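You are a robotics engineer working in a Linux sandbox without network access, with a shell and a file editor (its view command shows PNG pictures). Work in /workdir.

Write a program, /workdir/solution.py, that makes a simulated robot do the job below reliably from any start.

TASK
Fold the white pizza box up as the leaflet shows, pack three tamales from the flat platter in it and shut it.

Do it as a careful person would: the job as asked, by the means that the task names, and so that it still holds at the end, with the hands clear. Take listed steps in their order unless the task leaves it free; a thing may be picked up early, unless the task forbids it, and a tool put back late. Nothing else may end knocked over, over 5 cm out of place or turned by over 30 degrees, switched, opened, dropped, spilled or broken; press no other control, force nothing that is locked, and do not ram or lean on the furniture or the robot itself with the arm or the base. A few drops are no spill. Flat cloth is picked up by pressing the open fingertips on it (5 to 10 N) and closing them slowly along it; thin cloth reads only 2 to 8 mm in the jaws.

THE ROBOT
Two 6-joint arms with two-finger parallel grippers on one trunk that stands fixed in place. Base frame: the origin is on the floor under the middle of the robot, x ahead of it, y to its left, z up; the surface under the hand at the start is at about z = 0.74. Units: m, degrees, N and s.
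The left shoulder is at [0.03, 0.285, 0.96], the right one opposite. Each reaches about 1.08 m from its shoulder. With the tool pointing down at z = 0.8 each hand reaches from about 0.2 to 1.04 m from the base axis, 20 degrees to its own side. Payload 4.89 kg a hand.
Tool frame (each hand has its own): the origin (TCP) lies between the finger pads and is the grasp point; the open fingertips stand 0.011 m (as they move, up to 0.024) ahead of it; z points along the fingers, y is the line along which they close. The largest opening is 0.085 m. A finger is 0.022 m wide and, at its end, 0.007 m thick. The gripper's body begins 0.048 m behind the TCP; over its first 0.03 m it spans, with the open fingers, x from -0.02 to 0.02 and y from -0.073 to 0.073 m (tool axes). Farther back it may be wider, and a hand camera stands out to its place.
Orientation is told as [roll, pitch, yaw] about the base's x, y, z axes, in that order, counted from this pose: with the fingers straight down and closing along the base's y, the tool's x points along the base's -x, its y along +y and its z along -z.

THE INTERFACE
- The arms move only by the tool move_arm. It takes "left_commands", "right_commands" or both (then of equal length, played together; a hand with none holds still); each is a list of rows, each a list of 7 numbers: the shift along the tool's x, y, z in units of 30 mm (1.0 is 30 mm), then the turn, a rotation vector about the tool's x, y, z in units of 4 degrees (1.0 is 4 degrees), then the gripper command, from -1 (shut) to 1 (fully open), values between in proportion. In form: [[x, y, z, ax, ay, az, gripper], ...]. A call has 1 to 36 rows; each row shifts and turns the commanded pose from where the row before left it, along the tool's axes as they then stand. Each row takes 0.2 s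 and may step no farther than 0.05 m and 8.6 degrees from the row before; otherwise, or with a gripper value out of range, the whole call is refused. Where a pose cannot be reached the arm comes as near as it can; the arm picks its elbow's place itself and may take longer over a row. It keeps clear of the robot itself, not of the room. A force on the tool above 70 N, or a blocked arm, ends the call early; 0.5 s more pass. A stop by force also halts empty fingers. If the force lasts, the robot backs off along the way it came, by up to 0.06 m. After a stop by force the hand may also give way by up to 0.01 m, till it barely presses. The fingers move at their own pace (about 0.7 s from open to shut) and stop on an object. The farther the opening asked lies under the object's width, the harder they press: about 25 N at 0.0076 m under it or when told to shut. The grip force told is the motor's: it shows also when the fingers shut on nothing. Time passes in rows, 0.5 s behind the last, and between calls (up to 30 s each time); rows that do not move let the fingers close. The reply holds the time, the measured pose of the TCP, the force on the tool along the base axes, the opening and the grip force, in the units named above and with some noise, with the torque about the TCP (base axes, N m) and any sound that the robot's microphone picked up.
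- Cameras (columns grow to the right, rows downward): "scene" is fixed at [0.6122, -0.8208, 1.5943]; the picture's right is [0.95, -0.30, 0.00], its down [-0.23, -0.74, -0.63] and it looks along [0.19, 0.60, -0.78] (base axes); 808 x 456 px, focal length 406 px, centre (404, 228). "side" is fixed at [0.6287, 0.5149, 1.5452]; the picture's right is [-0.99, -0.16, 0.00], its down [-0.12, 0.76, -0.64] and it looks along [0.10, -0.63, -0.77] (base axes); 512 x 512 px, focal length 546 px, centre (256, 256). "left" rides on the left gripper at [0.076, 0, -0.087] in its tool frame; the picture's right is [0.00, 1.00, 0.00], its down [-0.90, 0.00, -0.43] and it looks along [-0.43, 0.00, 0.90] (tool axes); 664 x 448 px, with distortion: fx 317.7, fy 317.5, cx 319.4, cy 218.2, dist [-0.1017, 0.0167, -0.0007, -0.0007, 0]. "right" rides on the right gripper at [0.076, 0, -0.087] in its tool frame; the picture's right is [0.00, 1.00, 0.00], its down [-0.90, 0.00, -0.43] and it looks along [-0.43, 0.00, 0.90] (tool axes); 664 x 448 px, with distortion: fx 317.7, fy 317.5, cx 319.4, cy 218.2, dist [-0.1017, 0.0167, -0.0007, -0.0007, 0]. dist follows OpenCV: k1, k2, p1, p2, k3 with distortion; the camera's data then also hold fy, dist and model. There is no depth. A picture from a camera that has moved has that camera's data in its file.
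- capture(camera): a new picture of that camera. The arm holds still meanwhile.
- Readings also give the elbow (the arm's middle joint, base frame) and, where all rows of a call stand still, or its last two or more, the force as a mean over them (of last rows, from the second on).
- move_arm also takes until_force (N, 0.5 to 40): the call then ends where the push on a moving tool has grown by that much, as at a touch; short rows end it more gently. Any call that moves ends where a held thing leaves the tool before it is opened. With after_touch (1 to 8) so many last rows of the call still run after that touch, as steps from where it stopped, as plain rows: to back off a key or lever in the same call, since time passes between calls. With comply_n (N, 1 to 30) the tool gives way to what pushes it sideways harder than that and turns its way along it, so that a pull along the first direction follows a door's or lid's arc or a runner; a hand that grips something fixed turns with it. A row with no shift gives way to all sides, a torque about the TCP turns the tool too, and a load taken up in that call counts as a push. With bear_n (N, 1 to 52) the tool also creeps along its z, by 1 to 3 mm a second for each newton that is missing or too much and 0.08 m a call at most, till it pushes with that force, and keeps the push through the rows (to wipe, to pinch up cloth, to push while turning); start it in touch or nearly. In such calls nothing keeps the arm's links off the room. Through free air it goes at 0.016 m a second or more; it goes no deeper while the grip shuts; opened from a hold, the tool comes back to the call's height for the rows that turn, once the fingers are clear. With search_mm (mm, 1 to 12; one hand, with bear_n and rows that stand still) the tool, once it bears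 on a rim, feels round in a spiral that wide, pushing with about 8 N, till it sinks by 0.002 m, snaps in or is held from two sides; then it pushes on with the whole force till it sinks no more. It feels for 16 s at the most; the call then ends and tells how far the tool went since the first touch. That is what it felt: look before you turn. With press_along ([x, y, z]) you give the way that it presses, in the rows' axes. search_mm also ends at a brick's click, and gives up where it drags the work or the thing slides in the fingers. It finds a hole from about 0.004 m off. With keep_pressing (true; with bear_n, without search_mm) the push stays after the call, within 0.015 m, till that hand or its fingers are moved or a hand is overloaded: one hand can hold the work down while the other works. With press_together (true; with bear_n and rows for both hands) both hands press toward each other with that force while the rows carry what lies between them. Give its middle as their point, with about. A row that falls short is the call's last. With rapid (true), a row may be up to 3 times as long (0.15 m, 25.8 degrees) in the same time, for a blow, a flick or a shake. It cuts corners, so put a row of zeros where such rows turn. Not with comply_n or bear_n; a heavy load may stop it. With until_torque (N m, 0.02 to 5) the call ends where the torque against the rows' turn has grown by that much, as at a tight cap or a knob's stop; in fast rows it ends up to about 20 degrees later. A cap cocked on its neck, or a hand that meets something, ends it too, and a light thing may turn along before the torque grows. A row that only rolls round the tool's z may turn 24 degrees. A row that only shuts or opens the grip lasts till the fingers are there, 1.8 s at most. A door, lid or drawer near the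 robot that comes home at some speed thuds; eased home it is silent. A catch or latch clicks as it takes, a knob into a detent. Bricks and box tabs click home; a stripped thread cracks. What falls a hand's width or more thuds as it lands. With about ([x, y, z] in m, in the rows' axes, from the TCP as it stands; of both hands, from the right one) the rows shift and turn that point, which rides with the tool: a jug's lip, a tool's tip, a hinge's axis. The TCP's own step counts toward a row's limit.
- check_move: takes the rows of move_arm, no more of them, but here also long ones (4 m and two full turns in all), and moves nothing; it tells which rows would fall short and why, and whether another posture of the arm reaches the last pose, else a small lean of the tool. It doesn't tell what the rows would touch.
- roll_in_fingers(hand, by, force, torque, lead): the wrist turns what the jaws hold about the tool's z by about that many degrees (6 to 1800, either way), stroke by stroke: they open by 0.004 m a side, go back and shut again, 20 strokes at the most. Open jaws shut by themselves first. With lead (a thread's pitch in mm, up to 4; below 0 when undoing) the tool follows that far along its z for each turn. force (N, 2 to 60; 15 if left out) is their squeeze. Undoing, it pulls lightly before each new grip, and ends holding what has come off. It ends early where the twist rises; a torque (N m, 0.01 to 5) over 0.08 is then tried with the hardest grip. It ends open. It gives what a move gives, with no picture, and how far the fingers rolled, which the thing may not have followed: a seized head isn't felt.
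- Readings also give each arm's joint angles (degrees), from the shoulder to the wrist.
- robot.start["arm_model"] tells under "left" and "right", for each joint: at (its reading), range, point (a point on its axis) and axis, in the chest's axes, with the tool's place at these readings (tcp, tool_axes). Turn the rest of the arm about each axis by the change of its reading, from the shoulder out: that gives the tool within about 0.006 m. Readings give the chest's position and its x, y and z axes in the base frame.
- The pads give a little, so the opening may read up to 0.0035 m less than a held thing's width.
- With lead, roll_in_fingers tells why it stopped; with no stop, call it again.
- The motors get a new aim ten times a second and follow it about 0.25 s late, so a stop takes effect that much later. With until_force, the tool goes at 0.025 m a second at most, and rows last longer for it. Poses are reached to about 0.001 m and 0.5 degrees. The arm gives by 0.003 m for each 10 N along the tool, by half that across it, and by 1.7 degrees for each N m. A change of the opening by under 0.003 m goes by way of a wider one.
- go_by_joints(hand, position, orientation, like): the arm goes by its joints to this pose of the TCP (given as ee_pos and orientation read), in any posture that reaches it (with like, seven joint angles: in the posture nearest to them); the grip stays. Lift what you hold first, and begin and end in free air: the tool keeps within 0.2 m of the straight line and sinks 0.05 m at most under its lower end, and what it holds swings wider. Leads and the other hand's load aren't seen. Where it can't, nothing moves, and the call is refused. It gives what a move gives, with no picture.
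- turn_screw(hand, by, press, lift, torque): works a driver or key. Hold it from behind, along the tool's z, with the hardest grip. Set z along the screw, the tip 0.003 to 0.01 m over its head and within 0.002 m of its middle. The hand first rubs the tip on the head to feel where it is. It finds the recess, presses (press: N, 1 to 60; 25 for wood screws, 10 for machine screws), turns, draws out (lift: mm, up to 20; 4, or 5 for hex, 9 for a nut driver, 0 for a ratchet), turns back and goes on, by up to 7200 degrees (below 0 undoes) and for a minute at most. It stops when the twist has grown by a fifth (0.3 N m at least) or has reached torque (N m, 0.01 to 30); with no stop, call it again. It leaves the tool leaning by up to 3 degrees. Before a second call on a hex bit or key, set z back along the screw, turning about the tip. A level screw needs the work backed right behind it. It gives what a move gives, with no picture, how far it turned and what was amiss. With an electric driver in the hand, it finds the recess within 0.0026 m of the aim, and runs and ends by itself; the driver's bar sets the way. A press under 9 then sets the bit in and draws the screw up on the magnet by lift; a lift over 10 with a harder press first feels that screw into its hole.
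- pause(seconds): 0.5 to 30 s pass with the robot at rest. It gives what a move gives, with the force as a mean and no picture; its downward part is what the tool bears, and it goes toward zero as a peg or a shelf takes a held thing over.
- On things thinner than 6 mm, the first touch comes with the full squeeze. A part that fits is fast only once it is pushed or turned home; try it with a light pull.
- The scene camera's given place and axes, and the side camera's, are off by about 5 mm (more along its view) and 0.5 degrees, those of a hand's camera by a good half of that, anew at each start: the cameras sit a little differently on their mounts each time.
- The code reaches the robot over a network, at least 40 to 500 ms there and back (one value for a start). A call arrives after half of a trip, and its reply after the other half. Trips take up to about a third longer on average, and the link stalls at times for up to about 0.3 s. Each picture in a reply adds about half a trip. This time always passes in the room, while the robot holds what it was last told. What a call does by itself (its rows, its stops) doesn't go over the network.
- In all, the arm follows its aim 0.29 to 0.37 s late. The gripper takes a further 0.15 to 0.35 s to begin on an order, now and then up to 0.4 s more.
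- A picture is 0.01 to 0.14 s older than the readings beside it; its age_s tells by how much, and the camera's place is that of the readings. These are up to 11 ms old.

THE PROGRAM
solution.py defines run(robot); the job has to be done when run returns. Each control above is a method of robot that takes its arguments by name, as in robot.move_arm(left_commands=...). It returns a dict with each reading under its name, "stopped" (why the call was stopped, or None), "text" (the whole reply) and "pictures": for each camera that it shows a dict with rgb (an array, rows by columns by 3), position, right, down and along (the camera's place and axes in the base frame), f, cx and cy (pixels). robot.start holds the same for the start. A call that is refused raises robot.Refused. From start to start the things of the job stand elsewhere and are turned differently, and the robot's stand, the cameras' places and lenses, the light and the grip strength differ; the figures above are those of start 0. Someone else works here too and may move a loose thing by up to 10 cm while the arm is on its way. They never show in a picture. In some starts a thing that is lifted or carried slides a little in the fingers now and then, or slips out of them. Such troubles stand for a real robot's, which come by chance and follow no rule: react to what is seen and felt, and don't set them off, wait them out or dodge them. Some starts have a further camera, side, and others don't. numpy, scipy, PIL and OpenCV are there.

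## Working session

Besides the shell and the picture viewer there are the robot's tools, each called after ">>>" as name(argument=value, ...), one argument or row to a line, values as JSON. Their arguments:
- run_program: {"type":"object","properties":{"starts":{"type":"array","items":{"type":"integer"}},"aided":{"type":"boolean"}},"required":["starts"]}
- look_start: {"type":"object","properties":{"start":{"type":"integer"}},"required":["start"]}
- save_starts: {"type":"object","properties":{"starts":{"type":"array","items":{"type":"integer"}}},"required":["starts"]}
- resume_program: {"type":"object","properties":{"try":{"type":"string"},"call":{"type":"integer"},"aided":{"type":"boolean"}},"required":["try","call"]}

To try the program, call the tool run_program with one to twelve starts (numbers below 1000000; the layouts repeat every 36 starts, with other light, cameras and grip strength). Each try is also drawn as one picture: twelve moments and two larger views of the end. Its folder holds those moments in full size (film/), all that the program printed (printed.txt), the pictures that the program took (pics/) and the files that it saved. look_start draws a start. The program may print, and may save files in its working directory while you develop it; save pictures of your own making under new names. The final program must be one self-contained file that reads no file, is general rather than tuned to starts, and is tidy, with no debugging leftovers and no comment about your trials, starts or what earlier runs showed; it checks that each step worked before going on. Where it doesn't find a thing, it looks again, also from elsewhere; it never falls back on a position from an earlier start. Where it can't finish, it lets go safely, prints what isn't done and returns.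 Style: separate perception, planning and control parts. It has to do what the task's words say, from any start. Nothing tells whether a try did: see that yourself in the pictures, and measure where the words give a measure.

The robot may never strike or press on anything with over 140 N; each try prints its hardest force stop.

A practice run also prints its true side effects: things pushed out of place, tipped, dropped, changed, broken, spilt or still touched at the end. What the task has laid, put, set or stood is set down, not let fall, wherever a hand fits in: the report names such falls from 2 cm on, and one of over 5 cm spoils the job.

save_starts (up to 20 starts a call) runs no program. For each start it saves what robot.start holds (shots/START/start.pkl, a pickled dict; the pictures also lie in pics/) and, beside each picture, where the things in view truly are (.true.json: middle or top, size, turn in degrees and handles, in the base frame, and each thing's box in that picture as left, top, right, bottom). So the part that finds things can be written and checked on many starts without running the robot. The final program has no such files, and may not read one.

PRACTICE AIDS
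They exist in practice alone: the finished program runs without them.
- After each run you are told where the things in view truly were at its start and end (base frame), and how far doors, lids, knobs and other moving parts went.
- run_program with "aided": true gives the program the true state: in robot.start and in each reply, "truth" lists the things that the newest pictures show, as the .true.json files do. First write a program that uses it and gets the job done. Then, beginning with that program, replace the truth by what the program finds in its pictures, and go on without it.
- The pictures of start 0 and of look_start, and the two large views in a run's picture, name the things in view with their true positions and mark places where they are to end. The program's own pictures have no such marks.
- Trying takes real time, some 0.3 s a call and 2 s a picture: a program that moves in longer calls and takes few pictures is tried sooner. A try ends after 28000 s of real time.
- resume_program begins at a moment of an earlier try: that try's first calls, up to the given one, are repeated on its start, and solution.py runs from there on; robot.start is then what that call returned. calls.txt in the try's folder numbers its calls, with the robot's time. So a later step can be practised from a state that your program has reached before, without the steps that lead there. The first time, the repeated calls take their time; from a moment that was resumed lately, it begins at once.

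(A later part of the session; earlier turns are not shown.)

```bash
cd /workdir; sed -n 66,97p runs/033_start861/log.txt | cut -c1-220; awk '{n=substr($1,2)+0} n>=274&&n<=312' runs/033_start861/moves.txt | sed -E 's/(S[+-]|front|E[+-][+-]|top|inner)=[0-9]+ //g' | cut -c1-260
```

```text
#265 604s tamales 783,271,55[-1, -1, 0] 676,-39,-1[-4, 0, 1] 674,-89,-1[-4, 0, 1]
#265 604s == packing the third tamale
#268 611s look 670,-81,180 err[0.5, 0.2, -0.2] n364 s0.88 d0.4 
#268 611s tamales 783,271,55[0, -1, 0] 674,-89,-0[-4, 0, 0] 675,-39,-1[-3, 0, 1]
#270 621s tamales 782,270,55[0, -1, 0]
#273 626s tamales 782,270,56[1, -1, -1]
#279 640s look 670,-80,180 err[-0.0, -0.8, -0.3] n194 s0.87 d0.6 
#283 651s {'stopped': "stopped in row 10 (left hand): the force on the tool changed by as much as was asked; the commanded pose now lies on the row's line, as far along as the tool got", 'stopped in row 10 (lef
#289 660s look 670,-81,180 err[0.5, 0.2, -0.1] n359 s0.87 d0.4 
#289 660s tamales 672,-139,-0[-1, -1, 0] 673,-77,-1[-2, -4, 2] 675,-35,-1[-3, -4, 1]
#291 670s tamales 671,-80,-2[-1, -1, 3] 677,-139,-0[-6, -1, 0]
#294 676s tamales 672,-79,-1[-2, -2, 2]
#295 681s {'stopped': "stopped in row 11 (left hand): the force on the tool changed by as much as was asked; the commanded pose now lies on the row's line, as far along as the tool got", 'stopped in row 11 (lef
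#295 681s TROUBLE a finger met something on the way down | 670,-81,180 inner=89 top=90 S-=89 S+=89 front=90 E--=90 E+-=90 E-+=90 E++=92 flap=52
#301 691s look 670,-82,180 err[0.3, 0.3, -0.1] n368 s0.90 d0.4 
#301 691s == packing the third tamale
#304 693s look 670,-82,180 err[0.3, 0.5, -0.1] n364 s0.89 d0.4 
#304 693s tamales 673,-139,0[-2, -1, 0] 673,-77,-2[-3, -4, 3] 675,-35,-1[-3, -4, 1]
#306 701s tamales 673,-79,-0[-3, -2, 1]
#308 705s tamales 671,-80,-2[-1, -1, 3]
#309 709s {'stopped': "stopped in row 10 (left hand): the force on the tool changed by as much as was asked; the commanded pose now lies on the row's line, as far along as the tool got", 'stopped in row 10 (lef
#309 709s TROUBLE a finger met something on the way down | 670,-81,180 inner=89 top=90 S-=89 front=90 S+=89 E--=90 E+-=90 E-+=90 E++=92 flap=52
#315 720s look 670,-82,180 err[0.5, 0.3, -0.1] n360 s0.87 d0.4 
#315 720s == packing the third tamale
#318 723s look 670,-81,180 err[0.5, 0.2, -0.2] n364 s0.88 d0.4 
#318 723s tamales 673,-138,-0[-2, -2, 0] 672,-77,-1[-2, -4, 2] 675,-35,-1[-3, -4, 1]
#318 723s == shutting the box
#321 733s look 671,-80,179 err[-0.6, -0.8, -0.6] n150 s0.50 d0.5 
#327 750s look 670,-81,180 err[0.2, -0.4, -0.4] n142 s0.65 d0.7 back=19 lid=-1(-1)
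#335 770s look 669,-82,180 err[0.6, 0.4, 0.2] n96 s0.70 d1.0 
#351 810s look 667,-88,180 err[1.9, -0.5, -0.1] n320 s0.93 d0.5 back=86(88) lid=91(94)
#353 819s END 669,-89,180 top=89 back=88 E++=90 front=90 E-+=90 inner=91 E+-=90 flap=86 E--=90 lid=94 W+=92
#274 631s L[782, 270, 774] F[0, 0, 0] o59.6 R[669, -426, 914] F[0, 0, -1] o0.1 670,-81,180 flap=52 W+=95 W-=95 [(672, -39, 754, -180.0, 0), (670, -89, 754, 180.0, 0), (783, 270, 759, -125.0, 0)]
#275 633s L[782, 270, 774] F[0, 0, 0] o37.1 R[669, -426, 914] F[1, 0, 0] o0.1 670,-81,180 flap=52 W+=95 W-=95 [(672, -39, 754, -180.0, 0), (670, -89, 754, 180.0, 0), (782, 270, 760, -124.0, 0)]
#276 635s L[782, 271, 842] F[0, 1, 0] o37.1 R[669, -426, 914] F[0, -1, 0] o0.1 670,-81,180 flap=52 W+=95 W-=95 [(672, -39, 754, -180.0, 0), (670, -89, 754, 180.0, 0), (783, 271, 827, -124.0, 0)]
#277 640s L[670, -140, 843] F[-1, 1, -1] o37.1 R[669, -426, 914] F[0, 0, 0] o0.1 670,-81,180 flap=52 [(672, -39, 754, -180.0, 0), (670, -89, 754, 180.0, 0), (671, -140, 829, 180.0, 1)]
#280 643s L[670, -139, 834] F[0, 0, -1] o37.1 R[669, -426, 914] F[0, 0, 0] o0.1 670,-81,180 flap=52 [(672, -39, 754, -180.0, 0), (670, -89, 754, 180.0, 0), (671, -139, 820, 180.0, 0)]
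#281 645s L[670, -140, 833] F[0, 0, 0] o37.1 R[669, -426, 914] F[-1, 0, 0] o0.1 670,-81,180 flap=52 [(672, -39, 754, -180.0, 0), (670, -89, 754, 180.0, 0), (670, -140, 818, 180.0, 0)]
#282 648s L[670, -140, 782] F[0, 0, -1] o37.1 R[669, -426, 914] F[-1, -1, -1] o0.1 670,-81,180 flap=52 [(672, -39, 754, -180.0, 0), (670, -89, 754, 180.0, 0), (670, -140, 768, 180.0, 0)]
#283 651s L[670, -140, 769] F[1, -1, 0] o37.1 R[669, -426, 914] F[1, 0, -2] o0.1 670,-81,180 flap=52 [(672, -39, 754, -180.0, 0), (670, -88, 754, -180.0, 0), (671, -140, 755, 180.0, 0)]
#284 653s L[670, -140, 769] F[0, 0, -1] o44.9 R[669, -426, 914] F[1, 1, -1] o0.1 670,-81,180 flap=52 [(672, -39, 754, -180.0, 0), (670, -81, 754, -179.0, 0), (671, -140, 754, 180.0, 0)]
#285 655s L[670, -139, 798] F[1, 0, 0] o44.9 R[669, -426, 914] F[0, 0, 0] o0.1 670,-81,180 flap=52 [(672, -39, 754, -180.0, 0), (670, -81, 754, -179.0, 0), (671, -140, 754, 180.0, 0)]
#286 656s L[670, -138, 844] F[0, -1, 0] o44.9 R[669, -426, 913] F[0, 0, 0] o0.1 670,-81,180 flap=52 [(672, -39, 754, -180.0, 0), (670, -81, 754, -179.0, 0), (671, -140, 754, 180.0, 0)]
#287 660s L[719, 201, 1118] F[0, 0, -1] o84.9 R[722, -127, 1120] F[0, 0, 0] o85.3 670,-81,180 [(672, -39, 754, -180.0, 0), (670, -81, 754, -179.0, 0), (671, -140, 754, 180.0, 0)]
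#290 670s L[673, -77, 842] F[0, 0, 0] o47.7 R[667, -428, 914] F[-1, 1, 0] o0.1 670,-81,180 flap=52 [(672, -39, 754, -180.0, 0), (670, -81, 754, -179.0, 0), (671, -140, 754, 180.0, 0)]
#292 675s L[670, -82, 816] F[-1, 0, 0] o47.7 R[667, -428, 914] F[0, 0, 0] o0.1 670,-81,180 flap=52 [(672, -39, 754, -180.0, 0), (670, -81, 754, -179.0, 0), (671, -140, 754, 180.0, 0)]
#293 676s L[672, -80, 818] F[0, 0, 0] o47.7 R[667, -428, 914] F[0, 0, 0] o0.1 670,-81,180 flap=52 [(672, -39, 754, -180.0, 0), (670, -81, 754, -179.0, 0), (671, -140, 754, 180.0, 0)]
#295 681s L[672, -80, 787] F[-1, 0, 2] o47.9 R[667, -428, 914] F[0, 1, 0] o0.1 670,-81,180 flap=52 [(672, -39, 754, -180.0, 0), (670, -81, 754, -179.0, 0), (671, -140, 754, 180.0, 0)]
#296 683s L[671, -79, 867] F[0, 0, 0] o47.5 R[667, -428, 914] F[0, 0, 0] o0.1 670,-81,180 flap=52 [(672, -39, 754, -180.0, 0), (670, -81, 754, -179.0, 0), (671, -140, 754, 180.0, 0)]
#297 685s L[671, -79, 867] F[0, 0, 0] o47.5 R[668, -443, 993] F[-1, 1, 0] o0.1 670,-81,180 flap=52 [(672, -39, 754, -180.0, 0), (670, -81, 754, -179.0, 0), (671, -140, 754, 180.0, 0)]
#298 688s L[662, 152, 1080] F[0, 0, 0] o47.5 R[658, -522, 1078] F[0, 1, -1] o0.1 670,-81,180 flap=52 W+=95 W-=95 [(672, -39, 754, -180.0, 0), (670, -81, 754, -179.0, 0), (671, -140, 754, 180.0, 0)]
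#299 691s L[722, 203, 1120] F[0, 0, 0] o85.3 R[720, -130, 1118] F[0, 0, 0] o85.0 670,-81,180 [(672, -39, 754, -180.0, 0), (670, -81, 754, -179.0, 0), (671, -140, 754, 180.0, 0)]
#302 693s L[722, 203, 1120] F[0, 0, 0] o85.3 R[721, -132, 1118] F[-1, 0, -1] o85.0 670,-81,180 [(672, -39, 754, -180.0, 0), (670, -81, 754, -179.0, 0), (671, -140, 754, 180.0, 0)]
#305 701s L[669, -79, 843] F[0, 0, 1] o47.3 R[669, -429, 910] F[1, 0, 0] o0.1 670,-81,180 flap=52 [(672, -39, 754, -180.0, 0), (670, -81, 754, -179.0, 0), (671, -140, 754, 180.0, 0)]
#307 705s L[673, -79, 816] F[0, 0, 0] o47.3 R[669, -429, 911] F[-1, -1, 0] o0.1 670,-81,180 flap=52 [(672, -39, 754, -180.0, 0), (670, -81, 754, -179.0, 0), (671, -140, 754, 180.0, 0)]
#309 709s L[673, -77, 787] F[0, 0, 0] o47.3 R[669, -429, 911] F[0, 1, 0] o0.1 670,-81,180 flap=52 [(672, -39, 754, -180.0, 0), (670, -81, 754, -179.0, 0), (671, -140, 754, 180.0, 0)]
#310 711s L[672, -77, 867] F[0, -1, 0] o47.3 R[669, -429, 911] F[0, 0, 0] o0.1 670,-81,180 flap=52 [(672, -39, 754, -180.0, 0), (670, -81, 754, -179.0, 0), (671, -140, 754, 180.0, 0)]
#311 714s L[672, -78, 866] F[0, 0, 0] o47.3 R[668, -442, 989] F[0, 0, 0] o0.1 670,-81,180 flap=52 [(672, -39, 754, -180.0, 0), (670, -81, 754, -179.0, 0), (671, -140, 754, 180.0, 0)]
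#312 716s L[658, 148, 1083] F[1, 1, -1] o47.3 R[656, -521, 1081] F[0, 0, 0] o0.1 670,-81,180 flap=52 W+=95 W-=95 [(672, -39, 754, -180.0, 0), (670, -81, 754, -179.0, 0), (671, -140, 754, 180.0, 0)]
```

View /workdir/runs/033_start861/film.png

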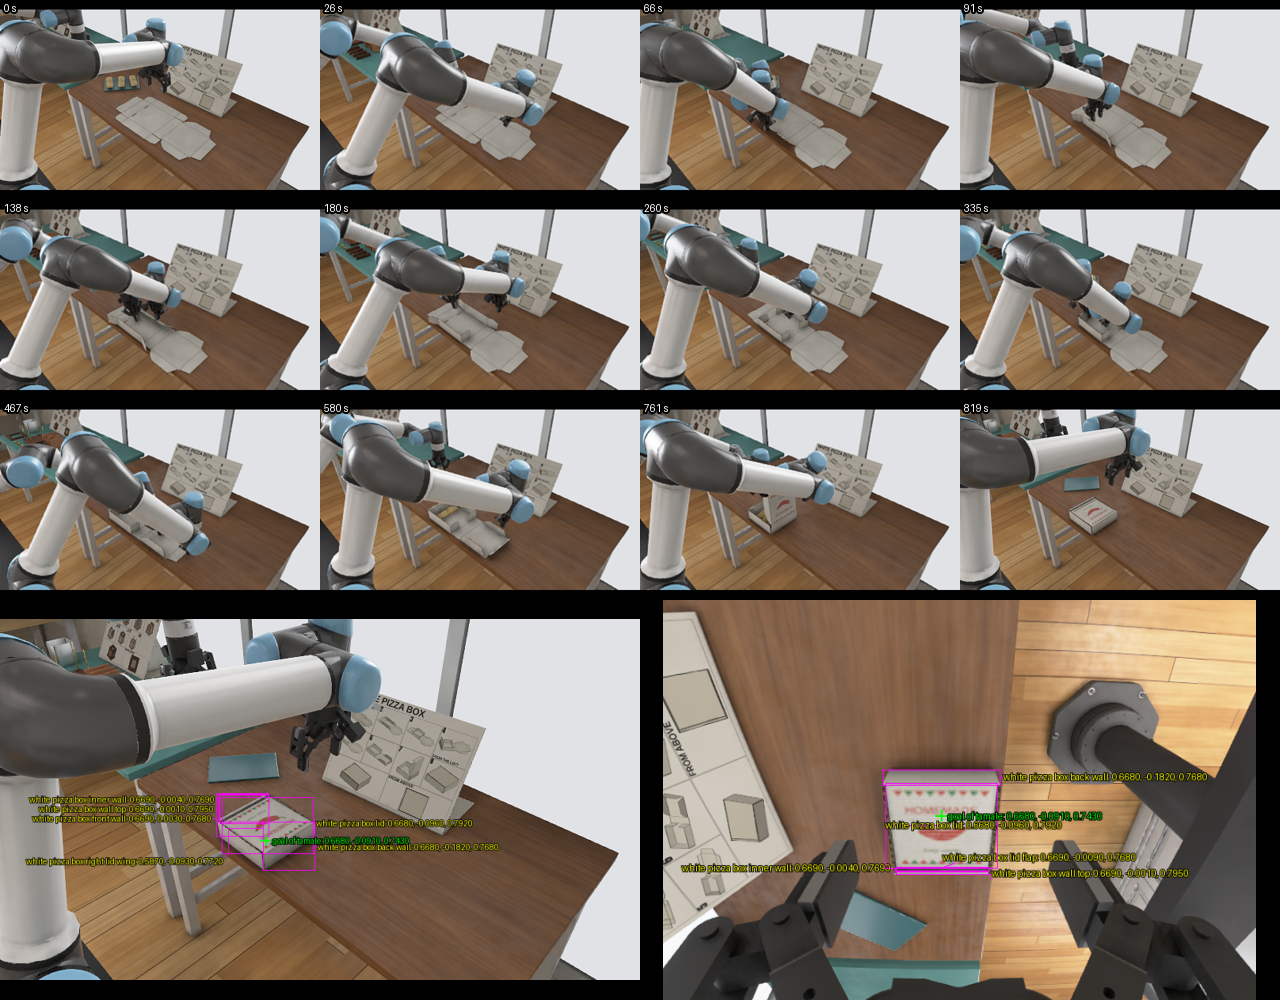

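```bash
cd /workdir; cat src/a_geometry.py src/b_box.py
```

```text
"""Fold the pizza box, pack three tamales in it and shut it.

Parts: geometry, perception (hand cameras), planning (poses in the box's frame),
control (arm motion) and the job itself.  The box's frame is in mm: u across the
box, v from its front toward the lid, z up from the table.
"""
import re

import cv2
import numpy as np
from scipy.spatial.transform import Rotation

# ======================================================================== geometry

HANDS = ("left", "right")
OTHER = {"left": "right", "right": "left"}
TOOL_DOWN = np.diag([-1.0, 1.0, -1.0])
UP = np.array([0.0, 0.0, 1.0])
MAX_OPENING, HALF_FINGER, FINGER_THICK = 85.0, 11.0, 7.0
NOMINAL_HEIGHT = 0.74

CARD = 3.0
SIDE_HINGE, SIDE_WIDTH = 86.5, 53.2
END_HINGE, WALL = 91.6, 53.0
EAR_HINGE = 88.1
FRONT_LENGTH = 111.0
LID_HINGE, LID_LENGTH = 144.6, 172.9
WING_HINGE, WING_WIDTH = 82.0, 45.5
FLAP_HINGE, FLAP_WIDTH = 317.5, 45.0
TAMALE = (120.0, 39.0, 23.0)


class Trouble(Exception):
    """A step did not go as planned."""


def sind(a):
    return np.sin(np.radians(a))


def cosd(a):
    return np.cos(np.radians(a))


def heading(a):
    return np.array([cosd(a), sind(a)])


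def wrap(a):
    return (a + 180.0) % 360.0 - 180.0


def unit(v):
    v = np.asarray(v, float)
    return v / np.linalg.norm(v)


def turn(axis, degrees):
    return Rotation.from_rotvec(unit(axis) * np.radians(degrees)).as_matrix()


def tool_axes(z, x):
    z = unit(z)
    x = unit(x - z * (x @ z))
    return np.column_stack([x, np.cross(z, x), z])


def tip_ahead(opening):
    """How far the fingertips stand ahead of the TCP (m) at an opening in mm."""
    return np.sqrt(0.0575 ** 2 - (opening / 2000 - 0.0055) ** 2) - 0.0335


class Frame:
    """A level frame on the table, with coordinates in mm."""

    def __init__(self, origin, yaw):
        self.origin = np.array(origin, float)
        self.yaw = float(yaw)
        self.axes = turn(UP, yaw)

    def point(self, uvz):
        return self.origin + np.asarray(uvz, float) @ self.axes.T / 1000

    def local(self, xyz):
        return (np.asarray(xyz, float) - self.origin) @ self.axes * 1000

    def hand(self, u, v, z, lean=(0, 0), camera=(1, 0), opening=0.0):
        """Pose (TCP, axes, opening) with the middle of the fingertips at u, v, z.

        The hand leans toward `lean` (degrees along u and v), its camera stands toward `camera`.
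        """
        along = np.array([-np.tan(np.radians(lean[0])), -np.tan(np.radians(lean[1])), -1.0])
        axes = tool_axes(self.axes @ along, self.axes @ np.array([*camera, 0.0]))
        return self.point((u, v, z)) - axes[:, 2] * tip_ahead(opening), axes, opening

    def low_hand(self, u, v, z, lean=(0, 0), camera=(1, 0), opening=0.0):
        """Like hand, but with the lowest corner of the fingertips at height z."""
        tilt = np.abs(self.hand(u, v, z, lean, camera)[1][2])
        return self.hand(u, v, z + HALF_FINGER * tilt[0] + (FINGER_THICK + opening / 2) * tilt[1], lean, camera, opening)

    def toward(self, other, share, turn_share=None):
        """The frame that share of the way to another one."""
        return Frame(self.origin + (other.origin - self.origin) * share,
                     self.yaw + wrap(other.yaw - self.yaw) * (share if turn_share is None else turn_share))

    def is_near(self, other, mm, degrees):
        return np.linalg.norm(self.local(other.origin)[:2]) < mm and abs(wrap(other.yaw - self.yaw)) < degrees


# ============================================================== the box as a model

def _panels():
    """For each panel: its parent, a point on its crease, the axis it folds about and its flat outline."""
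    def both_ways(half):
        return half + [(-u, v) for u, v in half[::-1]]

    def strip(u, v0, v1):
        return both_ways([(u, v0), (u, v1)])

    inner = [(83.5, -151.4), (81, -202.6), (65, -202.6), (63, -205), (33, -205), (31, -202.6)]
    ear = [(89.9, EAR_HINGE), (137.8, EAR_HINGE), (137.8, 130), (128, 148), (89.9, 148)]
    wing = [(82, 151.5), (88, 153), (99, 159), (111, 171.2), (120.3, 186.8), (127.5, 201), (127.5, 294), (82, 312)]
    side = [(SIDE_HINGE, -EAR_HINGE), (139.7, -EAR_HINGE), (139.7, EAR_HINGE), (SIDE_HINGE, EAR_HINGE)]
    panels = {
        "floor": (None, (0, 0), (1, 0), strip(SIDE_HINGE, -END_HINGE, END_HINGE)),
        "front": ("floor", (0, -END_HINGE), (-1, 0), strip(87.8, -144.6, -END_HINGE)),
        "top": ("front", (0, -144.6), (-1, 0), strip(84, -151.4, -144.6)),
        "inner": ("top", (0, -151.4), (-1, 0), both_ways(inner)),
        "back": ("floor", (0, END_HINGE), (1, 0), strip(SIDE_HINGE, END_HINGE, LID_HINGE)),
        "lid": ("back", (0, LID_HINGE), (1, 0), strip(82.8, LID_HINGE, FLAP_HINGE)),
        "flap": ("lid", (0, FLAP_HINGE), (1, 0), both_ways([(78.2, FLAP_HINGE), (65.8, FLAP_HINGE + FLAP_WIDTH)])),
    }
    for s in (1, -1):
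        panels["side", s] = ("floor", (s * SIDE_HINGE, 0), (0, -s), [(s * u, v) for u, v in side])
        panels["wing", s] = ("lid", (s * WING_HINGE, 0), (0, -s), [(s * u, v) for u, v in wing])
        for e in (1, -1):
            panels["ear", s, e] = (("side", s), (0, e * EAR_HINGE), (e, 0), [(s * u, e * v) for u, v in ear])
    return panels


PANELS = _panels()
SLOTS = [[(s * 30, -87.3), (s * 66, -87.3), (s * 66, -83), (s * 30, -83)] for s in (1, -1)]


def hangs_on(name, others):
    """Whether a panel is one of the others or is carried by one of them."""
    return name is not None and (name in others or hangs_on(PANELS[name][0], others))


class Blank:
    """The flat card: which panel lies where, and points along the rims of both its faces."""

    CORNER, GRAIN = np.array([-150.0, -215.0]), 0.5

    def __init__(self, spacing=5.0):
        outlines = [np.array(panel[3], float) for panel in PANELS.values()]
        holes = [np.array(slot, float) for slot in SLOTS]
        self.map = np.full((1180, 600), -1, np.int16)
        for number, outline in [*enumerate(outlines), *((-1, hole) for hole in holes)]:
            cv2.fillPoly(self.map, [np.int32(np.round((outline - self.CORNER) / self.GRAIN * 16))], number, shift=4)
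        rims = []
        for number, outline in [*enumerate(outlines), *((0, hole) for hole in holes)]:
            for a, b in zip(outline, np.roll(outline, -1, axis=0)):
                count = int(np.linalg.norm(b - a) / spacing)
                normal = unit([b[1] - a[1], a[0] - b[0]])
                if self.panel_at((a + b) / 2 + 1.2 * normal) == number:
                    normal = -normal
                rims += [(number, *(a + (b - a) * (i + 0.5) / count), z, *normal, 0)
                         for i in range(count) for z in (0.0, CARD)]
        rims = np.array(rims)
        self.panel, self.points, self.outward = rims[:, 0].astype(int), rims[:, 1:4], rims[:, 4:]
        self.facing = np.outer(np.sign(self.points[:, 2] - CARD / 2), UP)
        self.is_cut = self.panel_at((self.points + 1.2 * self.outward)[:, :2]) < 0

    def panel_at(self, uv):
        cell = np.clip(np.round((uv - self.CORNER) / self.GRAIN), 0, [599, 1179]).astype(int)
        return self.map[cell[..., 1], cell[..., 0]]


BLANK = Blank()


class Box:
    """Where the box lies and how far each crease is folded (degrees)."""

    def __init__(self, frame, angles=None):
        self.frame = frame
        self.angles = {**dict.fromkeys(PANELS, 0.0), **(angles or {})}
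        placed = {None: (np.eye(3), np.zeros(3))}
        for name, (parent, crease, axis, _) in PANELS.items():
            fold, pivot = turn((*axis, 0), self.angles[name]), np.array([*crease, CARD / 2])
            axes, offset = placed[parent]
            placed[name] = (axes @ fold, axes @ (pivot - fold @ pivot) + offset)
        self.axes = frame.axes @ np.array([placed[name][0] for name in PANELS])
        self.offsets = frame.point(np.array([placed[name][1] for name in PANELS]))

    def changed(self, du=0.0, dv=0.0, dyaw=0.0, angles=None):
        frame = Frame(self.frame.point((du, dv, 0)), self.frame.yaw + dyaw)
        return Box(frame, {**self.angles, **(angles or {})})

    def directions(self, rim, flat):
        return np.einsum("nij,nj->ni", self.axes[BLANK.panel[rim]], flat[rim])

    def points(self, rim):
        return self.directions(rim, BLANK.points) / 1000 + self.offsets[BLANK.panel[rim]]

    def first_hit(self, eye, targets):
        """The panel that each ray from eye to a target meets first (-1 for none), and how far past the target (mm)."""
        start = np.einsum("pji,pj->pi", self.axes, eye - self.offsets)[:, None] * 1000
        ray = np.einsum("pji,nj->pni", self.axes, targets - eye) * 1000
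        face = np.where(start[..., 2] > CARD / 2, CARD, 0.0)
        along = (face - start[..., 2]) / np.where(np.abs(ray[..., 2]) < 1e-6, 1e-6, ray[..., 2])
        hit = BLANK.panel_at(start[..., :2] + along[..., None] * ray[..., :2]) == np.arange(len(PANELS))[:, None]
        along = np.where(hit & (along > 0), along, np.inf)
        return np.where(hit.any(axis=0), along.argmin(axis=0), -1), (along.min(axis=0) - 1) * np.linalg.norm(ray[0], axis=1)
```

```bash
cd /workdir; cat src/c_perception.py
```

```text
# ====================================================================== perception

def look_up(image, pixels):
    """Interpolated values of an image at an array of pixels; 0 outside of it."""
    flat = pixels.reshape(-1, 2)
    padded = np.zeros((len(flat) // 1000 + 1, 1000, 2), np.float32)
    padded.reshape(-1, 2)[:len(flat)] = flat
    values = cv2.remap(image, padded, None, cv2.INTER_LINEAR)
    return values.reshape(-1, *image.shape[2:])[:len(flat)].reshape(pixels.shape[:-1] + image.shape[2:])


class Lens:
    """What is learnt about a hand camera: the error of its given place (mm, degrees) and its colour cast."""

    def __init__(self):
        self.error, self.tint = np.zeros(6), np.ones(3, np.float32)


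class View:
    """One picture of a hand camera, with the hand's own fingers masked out."""

    def __init__(self, picture, lens, opening):
        self.picture, self.lens, self.opening = picture, lens, opening
        self.rgb = cv2.GaussianBlur(picture["rgb"].astype(np.float32), (0, 0), 0.8) / lens.tint
        rows, columns = np.indices(self.rgb.shape[:2])
        x, y = np.abs(columns - picture["cx"]) / picture["f"], (rows - picture["cy"]) / picture["f"]
        fingers = (y > 0.04) & (x < 0.16 + 0.0045 * opening + 1.9 * np.maximum(0, y - 0.24))
        between = (y < 0.5) & (x < 0.0036 * opening - 0.05)
        self.clear = np.float32(~fingers | between)
        red, green, blue = cv2.split(self.rgb)
        self.paleness = blue - 0.75 * red
        card = (blue > 0.8 * red) & (green < 1.25 * red) & (green > 70)
        wood = (blue < 0.72 * red) & (red > 50)
        self.cardness = (np.float32(card) - wood) * self.clear

    def camera(self, nudge=0.0):
        error = self.lens.error + nudge
        axes = np.column_stack([self.picture[key] for key in ("right", "down", "along")])
        return (self.picture["position"] + axes @ error[:3] / 1000,
                axes @ Rotation.from_rotvec(error[3:], degrees=True).as_matrix())

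    def project(self, points, nudge=0.0):
        eye, axes = self.camera(nudge)
        x, y, z = np.moveaxis((points - eye) @ axes, -1, 0)
        z = np.maximum(z, 1e-3)
        x, y = x / z, y / z
        r = np.minimum(x * x + y * y, 3.0)
        k1, k2, p1, p2, k3 = self.picture.get("dist", (0, 0, 0, 0, 0))
        radial = 1 + r * (k1 + r * (k2 + r * k3))
        x, y = x * radial + 2 * p1 * x * y + p2 * (r + 2 * x * x), y * radial + 2 * p2 * x * y + p1 * (r + 2 * y * y)
        return np.stack([self.picture["cx"] + self.picture["f"] * x,
                         self.picture["cy"] + self.picture.get("fy", self.picture["f"]) * y], axis=-1)

    def colours(self, points):
        """Red, green and blue at points in the room; 0 where the view doesn't show them."""
        pixels = self.project(points)
        return np.moveaxis(look_up(self.rgb, pixels), -1, 0) * (look_up(self.clear, pixels) > 0.99)


class Rims:
    """The places in a view where a white face of the box should end against something brown."""

    def __init__(self, view, box, panels=PANELS, anywhere=False):
        self.view = view
        eye, _ = view.camera()
        rim = np.flatnonzero(np.isin(BLANK.panel, [i for i, name in enumerate(PANELS) if name in panels]))
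        points, facing = box.points(rim), box.directions(rim, BLANK.facing)
        pixels = view.project(points)
        distance = np.linalg.norm(eye - points, axis=1, keepdims=True)
        sight, pixel = (eye - points) / distance, distance / view.picture["f"]
        keep = (np.sum(sight * facing, axis=1) > 0.1) & (anywhere | (look_up(view.clear, pixels) > 0.99))
        rim, points, facing, pixels, sight, pixel = (a[keep] for a in (rim, points, facing, pixels, sight, pixel))
        edgewise = np.cross(box.directions(rim, BLANK.outward), facing)
        across = np.cross(sight, edgewise)
        across /= np.linalg.norm(across, axis=1, keepdims=True)
        cut_width = -np.sum(across * facing, axis=1) * CARD / 1000 / pixel[:, 0] * BLANK.is_cut[rim]
        inside, _ = box.first_hit(eye, points - 1.5 * pixel * across)
        _, beyond = box.first_hit(eye, points + 2.5 * pixel * across)
        keep = (inside == BLANK.panel[rim]) & (np.isinf(beyond) | ((cut_width > 1.5) & (beyond > -1)))
        self.rim, self.points, self.across, self.pixels = rim[keep], points[keep], across[keep], pixels[keep]
        self.is_outline = np.isinf(beyond[keep])
        tangent = view.project(self.points + edgewise[keep] * 0.001) - self.pixels
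        normal = tangent[:, ::-1] * (1, -1) / (np.linalg.norm(tangent, axis=1, keepdims=True) + 1e-9)
        stretch = np.sum(normal * (view.project(self.points + self.across * 0.001) - self.pixels), axis=1)
        self.normals, self.per_mm = normal * np.sign(stretch)[:, None], np.abs(stretch)

    def measure(self, reach):
        """Offsets (pixels) of the edges that the picture shows within `reach` mm, and which rims have one."""
        limit = (reach * self.per_mm + 1.0)[:, None]
        half = int(min(limit.max(initial=0), 40)) + 4
        steps = np.arange(-half, half + 1.0)
        pixels = self.pixels[:, None] + steps[:, None] * self.normals[:, None]
        pale, clear = look_up(self.view.paleness, pixels), look_up(self.view.clear, pixels) > 0.99
        drop = pale[:, :-2] - pale[:, 2:]
        before, middle, after, steps = drop[:, :-2], drop[:, 1:-1], drop[:, 2:], steps[2:-2]
        is_edge = ((middle > 7) & (middle >= before) & (middle > after) & (pale[:, :-4] > 0)
                   & (pale[:, 4:] < 0.5 * pale[:, :-4]) & clear[:, :-4] & clear[:, 4:] & (np.abs(steps) <= limit))
        merit = is_edge * np.minimum(middle, 30) * np.exp(-(steps / limit) ** 2)
        best = np.arange(len(merit)), merit.argmax(axis=1)
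        bend = np.minimum(before[best] - 2 * middle[best] + after[best], -1e-6)
        return steps[best[1]] + np.clip((before[best] - after[best]) / (2 * bend), -1, 1), is_edge[best]


class Fit:
    """Adjusts the box, its loose creases and, if asked, the lenses till its rims lie on the edges seen."""

    LENS_SPREAD = [3.0, 3.0, 3.0, 0.4, 0.4, 0.4]

    def __init__(self, views, box, loose=(), panels=PANELS, lenses=(), reaches=(7, 4, 2, 1)):
        self.views, self.box, self.panels, self.lenses = views, box, panels, list(lenses)
        self.loose = [name for name in loose if name in panels]
        for reach in reaches:
            self._adjust(reach)
        found = np.concatenate([Rims(view, self.box, panels).measure(0.7)[1] for view in views])
        self.found, self.share = found.sum(), found.sum() / (len(found) + 4)

    def _adjust(self, reach):
        box = self.box
        variants = [box.changed(*step) for step in np.eye(3) * 0.1]
        variants += [box.changed(angles={name: box.angles[name] + 0.1}) for name in self.loose]
        slopes, offsets, scales = [], [], []
        for view in self.views:
            rims = Rims(view, box, self.panels)
            offset, found = rims.measure(reach)
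            moved = [view.project(variant.points(rims.rim)) for variant in variants]
            moved += [view.project(rims.points, nudge) if lens is view.lens else rims.pixels
                      for lens in self.lenses for nudge in np.eye(6) * 0.1]
            slope = np.sum((np.array(moved) - rims.pixels) * rims.normals, axis=2).T / 0.1
            glare = np.ones(len(slope))
            slopes.append(np.column_stack([slope, glare])[found])
            offsets.append(offset[found])
            scales.append(np.hypot(0.5, rims.per_mm * np.where(BLANK.is_cut[rims.rim], 0.4, 1.2))[found])
        slope, offset, scale = np.vstack(slopes), np.concatenate(offsets), np.concatenate(scales)
        spread = np.array([8, 8, 4] + [8] * len(self.loose) + self.LENS_SPREAD * len(self.lenses) + [0.4])
        prior = np.concatenate([np.zeros(len(variants)), *(lens.error for lens in self.lenses), [0]])
        step = np.zeros(len(spread))
        for lenience in (3 * reach, reach, 1.5, 1.5):
            weight = 0.2 / (scale ** 2 + ((offset - slope @ step) / lenience) ** 2)
            information = slope.T @ (slope * weight[:, None]) + np.diag(spread ** -2.0)
            step = np.linalg.solve(information, slope.T @ (weight * offset) - prior / spread ** 2)
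        doubt = np.sqrt(np.diag(np.linalg.inv(information)))
        self.doubt = np.linalg.norm(doubt[:3] * (1, 1, 2))
        self.box = box.changed(*step[:3], {name: box.angles[name] + d for name, d in zip(self.loose, step[3:])})
        for i, lens in enumerate(self.lenses):
            lens.error = lens.error + step[len(variants) + 6 * i:][:6]


def search_pose(views, box, panels, reach, swing, step):
    """The pose within `reach` mm and `swing` degrees that has card inside the box's outline and wood outside."""
    line = np.arange(-(reach // step), reach // step + 1) * step
    shifts = np.array([(a, b, 0.0) for a in line for b in line if np.hypot(a, b) <= reach])
    turns = np.linspace(-swing, swing, 2 * int(swing / step * 2.5) + 1)
    moves = box.frame.point(shifts)[:, None]
    scores = -0.02 / step * (np.linalg.norm(shifts, axis=1) + 3 * np.abs(turns)[:, None])
    for view in views:
        rims = Rims(view, box, panels, anywhere=True)
        chosen = np.flatnonzero(rims.is_outline)[::max(1, step // 3)]
        for sign in (1, -1):
            probes = rims.points[chosen] - sign * step / 1000 * rims.across[chosen] - box.frame.origin
            for i, angle in enumerate(turns):
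                scores[i] += sign * look_up(view.cardness, view.project(moves + probes @ turn(UP, angle).T)).sum(axis=1)
    i, j = np.unravel_index(scores.argmax(), scores.shape)
    return box.changed(*shifts[j, :2], turns[i])


def search_angles(views, box, choices):
    """The box folded as the one of the choices says whose rims show best."""
    def support(candidate):
        return sum(np.sum(Rims(view, candidate).measure(1.5)[1] - 0.4) for view in views)

    return max([box] + [box.changed(angles=angles) for angles in choices], key=support)


def locate_box(views, box, loose=(), unsure=(), reach=130, swing=36):
    """Fits the box near where it is thought to be.  `unsure` holds lists of the ways in which creases may stand."""
    unknown = {name for choices in unsure for name in choices[0]}
    sure = [name for name in PANELS if not hangs_on(name, unknown)]
    fit = Fit(views, box, loose, sure)
    for searches in ([(16, 4, 4)], [(reach, swing, 18), (24, 6, 6)]):
        if fit.share > 0.8 and fit.doubt < 2:
            break
        start = box
        for search in searches:
            start = search_pose(views, start, sure, *search)
        fit = max(fit, Fit(views, start, loose, sure), key=lambda f: f.found * f.share)
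    if not unsure:
        return fit
    box = fit.box
    for choices in unsure:
        box = search_angles(views, box, choices)
    return Fit(views, box, [name for name in PANELS if name in {*loose, *unknown}], reaches=(3, 2, 1))


def sweep(name, low, high):
    return [{name: angle} for angle in np.arange(low, high, 4.0)]


def learn_tint(view, box):
    """The white card tells a camera's colour cast."""
    spots = box.frame.point([(u, v, CARD) for u in range(-70, 71, 10) for v in range(-190, 350, 10)])
    colours = view.colours(spots).T
    colours = colours[(colours.min(axis=1) > 60) & (colours.max(axis=1) < 245)]
    if len(colours) > 30:
        view.lens.tint = view.lens.tint * np.float32(np.median(colours / colours[:, 1:2], axis=0))


def table_grid(height, x0, x1, y0, y1, step):
    x, y = np.meshgrid(np.arange(x0, x1, step), np.arange(y0, y1, step))
    return np.dstack([x, y, np.full_like(x, height)])


def find_table_edge(views, height):
    """The x at which the light floor gives way to the darker table top."""
    spots = table_grid(height, 0.4, 0.85, -0.5, 0.4, 0.002)[::3]
    steps = 0.0
    for view in views:
        red, green, blue = view.colours(spots)
        shade = np.where((red > 1.25 * blue) & (red > 40), np.log(green + 5), np.nan)
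        steps = steps + np.nansum(np.clip(shade[:, :-4] - shade[:, 4:], -0.3, 0.3), axis=0)
    if steps.max() < 8:
        raise Trouble("the table's edge isn't seen")
    return spots[0, steps.argmax() + 2, 0]


def is_husk(red, green, blue):
    return (green - blue > 0.63 * (red - blue)) & (green < 1.02 * red) & (blue < 0.84 * green) & (red > 50)


def find_platter(views, height, edge):
    """Points of the table at which the platter shows."""
    spots = table_grid(height + 0.008, edge + 0.015, 1.15, -0.55, 0.5, 0.004)
    covered = np.zeros(spots.shape[:2], np.uint8)
    for view in views:
        red, green, blue = view.colours(spots)
        covered |= (green > 1.2 * red) & (green > 35)
    return spots[cv2.morphologyEx(covered, cv2.MORPH_OPEN, np.ones((3, 3), np.uint8)) > 0]


def husk_map(views, box, spots):
    """For each spot of the table: 1 if husk lies over it, -1 if none does, 0 if it is hidden."""
    by_box = np.all(np.abs(box.frame.local(spots)[..., :2]) < 200, axis=-1)
    votes = np.zeros(spots.shape[:2], np.float32)
    for view in views:
        low, high = view.colours(spots + UP * 0.012), view.colours(spots + UP * 0.025)
        shown = np.minimum(low[1], high[1]) > 25
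        if by_box.any():
            shown[by_box] &= box.first_hit(view.camera()[0], spots[by_box] + UP * 0.012)[1] > 0
        votes += np.where(is_husk(*low) & is_husk(*high), 1.5, -1.0) * shown
    return np.sign(votes)


def tamale_stencil(yaw):
    """Matches a tamale in a husk map of 2 mm cells: husk within its outline and none around it."""
    dy, dx = (np.indices((77, 77)) - 38) * 2.0
    along, across = np.abs(dx * cosd(yaw) + dy * sind(yaw)), np.abs(dy * cosd(yaw) - dx * sind(yaw))
    outside = np.maximum(along - TAMALE[0] / 2, across - TAMALE[1] / 2)
    core, halo = outside < -3, (outside > 3) & (outside < 9)
    return np.float32(core / core.sum() - halo / halo.sum()) / 2


def find_tamales(views, box, edge, around=None):
    """Frames at the tamales in view, with u along their length; the clearest first."""
    bounds = (edge, 1.15, -0.7, 0.5) if around is None else np.add(np.repeat(around[:2], 2), (-0.2, 0.2, -0.2, 0.2))
    spots = table_grid(box.frame.origin[2], *bounds, 0.002)
    votes = husk_map(views, box, spots) * (spots[..., 0] > edge + 0.005)
    found, yaws = [], np.arange(0, 180, 7.5)
    while len(found) < 8:
        scores = np.array([cv2.filter2D(votes, -1, tamale_stencil(yaw), borderType=cv2.BORDER_CONSTANT) for yaw in yaws])
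        if scores.max() < 0.55:
            break
        best, *peak = np.unravel_index(scores.argmax(), scores.shape)
        frame = Frame(spots[tuple(peak)], yaws[best])
        for _ in range(2):
            local = frame.local(spots)[..., :2]
            outside = np.max(np.abs(local) - np.array(TAMALE[:2]) / 2, axis=-1)
            husk = local[((votes > 0) & (outside < 4)) | ((votes == 0) & (outside < 0))]
            (uu, uv), (_, vv) = np.cov(husk.T)
            frame = Frame(frame.point((*husk.mean(axis=0), 0)), frame.yaw + np.degrees(np.arctan2(2 * uv, uu - vv)) / 2)
        found.append(frame)
        votes[outside < 7] = -1
    return found


class Eyes:
    """Keeps track of the box, the table and the platter through the hand cameras."""

    def __init__(self, robot, arms):
        self.robot, self.arms = robot, arms
        self.lenses = {hand: Lens() for hand in HANDS}
        self.box = self.edge = self.platter = None
        self.unsure, self.fixed = [], set()

    @property
    def height(self):
        return self.box.frame.origin[2]

    def take(self, hands=HANDS):
        return [View(self.robot.capture(camera=hand)["pictures"][hand], self.lenses[hand], self.arms.opening(hand))
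                for hand in hands]

    def discover(self):
        """Finds the flat blank anywhere on the table; returns the views, with their colour cast taken out."""
        self.lenses = {hand: Lens() for hand in HANDS}
        views = self.take()
        self.box = locate_box(views, Box(Frame([0.8, -0.12, NOMINAL_HEIGHT], 180)), reach=290, swing=180).box
        for view in views:
            learn_tint(view, self.box)
        views = [View(view.picture, view.lens, view.opening) for view in views]
        self.calibrate(views)
        self.edge = find_table_edge(views, self.height)
        self.platter = find_platter(views, self.height, self.edge)
        return views

    def calibrate(self, views, height=None):
        """Learns where the cameras sit from views of the blank at rest."""
        frame = Frame([*self.box.frame.origin[:2], height or self.height], self.box.frame.yaw)
        fit = Fit(views, Box(frame), lenses=self.lenses.values(), reaches=(8, 5, 3, 2, 1, 1))
        if fit.share < 0.8 or fit.found < 100:
            raise Trouble("the views of the flat box don't agree")
        self.box = fit.box

    def expect(self, angles=None, unsure=(), frame=None):
        """Notes what a move should do to the box, and which creases may then stand otherwise."""
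        self.box = Box(frame or self.box.frame, {**self.box.angles, **(angles or {})})
        self.unsure = list(unsure)

    def track(self, views, **search):
        loose = [name for name, angle in self.box.angles.items() if abs(angle) > 5 and name not in self.fixed]
        fit = locate_box(views, self.box, loose, self.unsure, **search)
        least = 0.35 if self.box.frame.is_near(fit.box.frame, 8, 3) else 0.5
        if fit.share < least or fit.doubt > 2.5:
            raise Trouble("the box isn't seen clearly")
        self.box, self.unsure = fit.box, []
```

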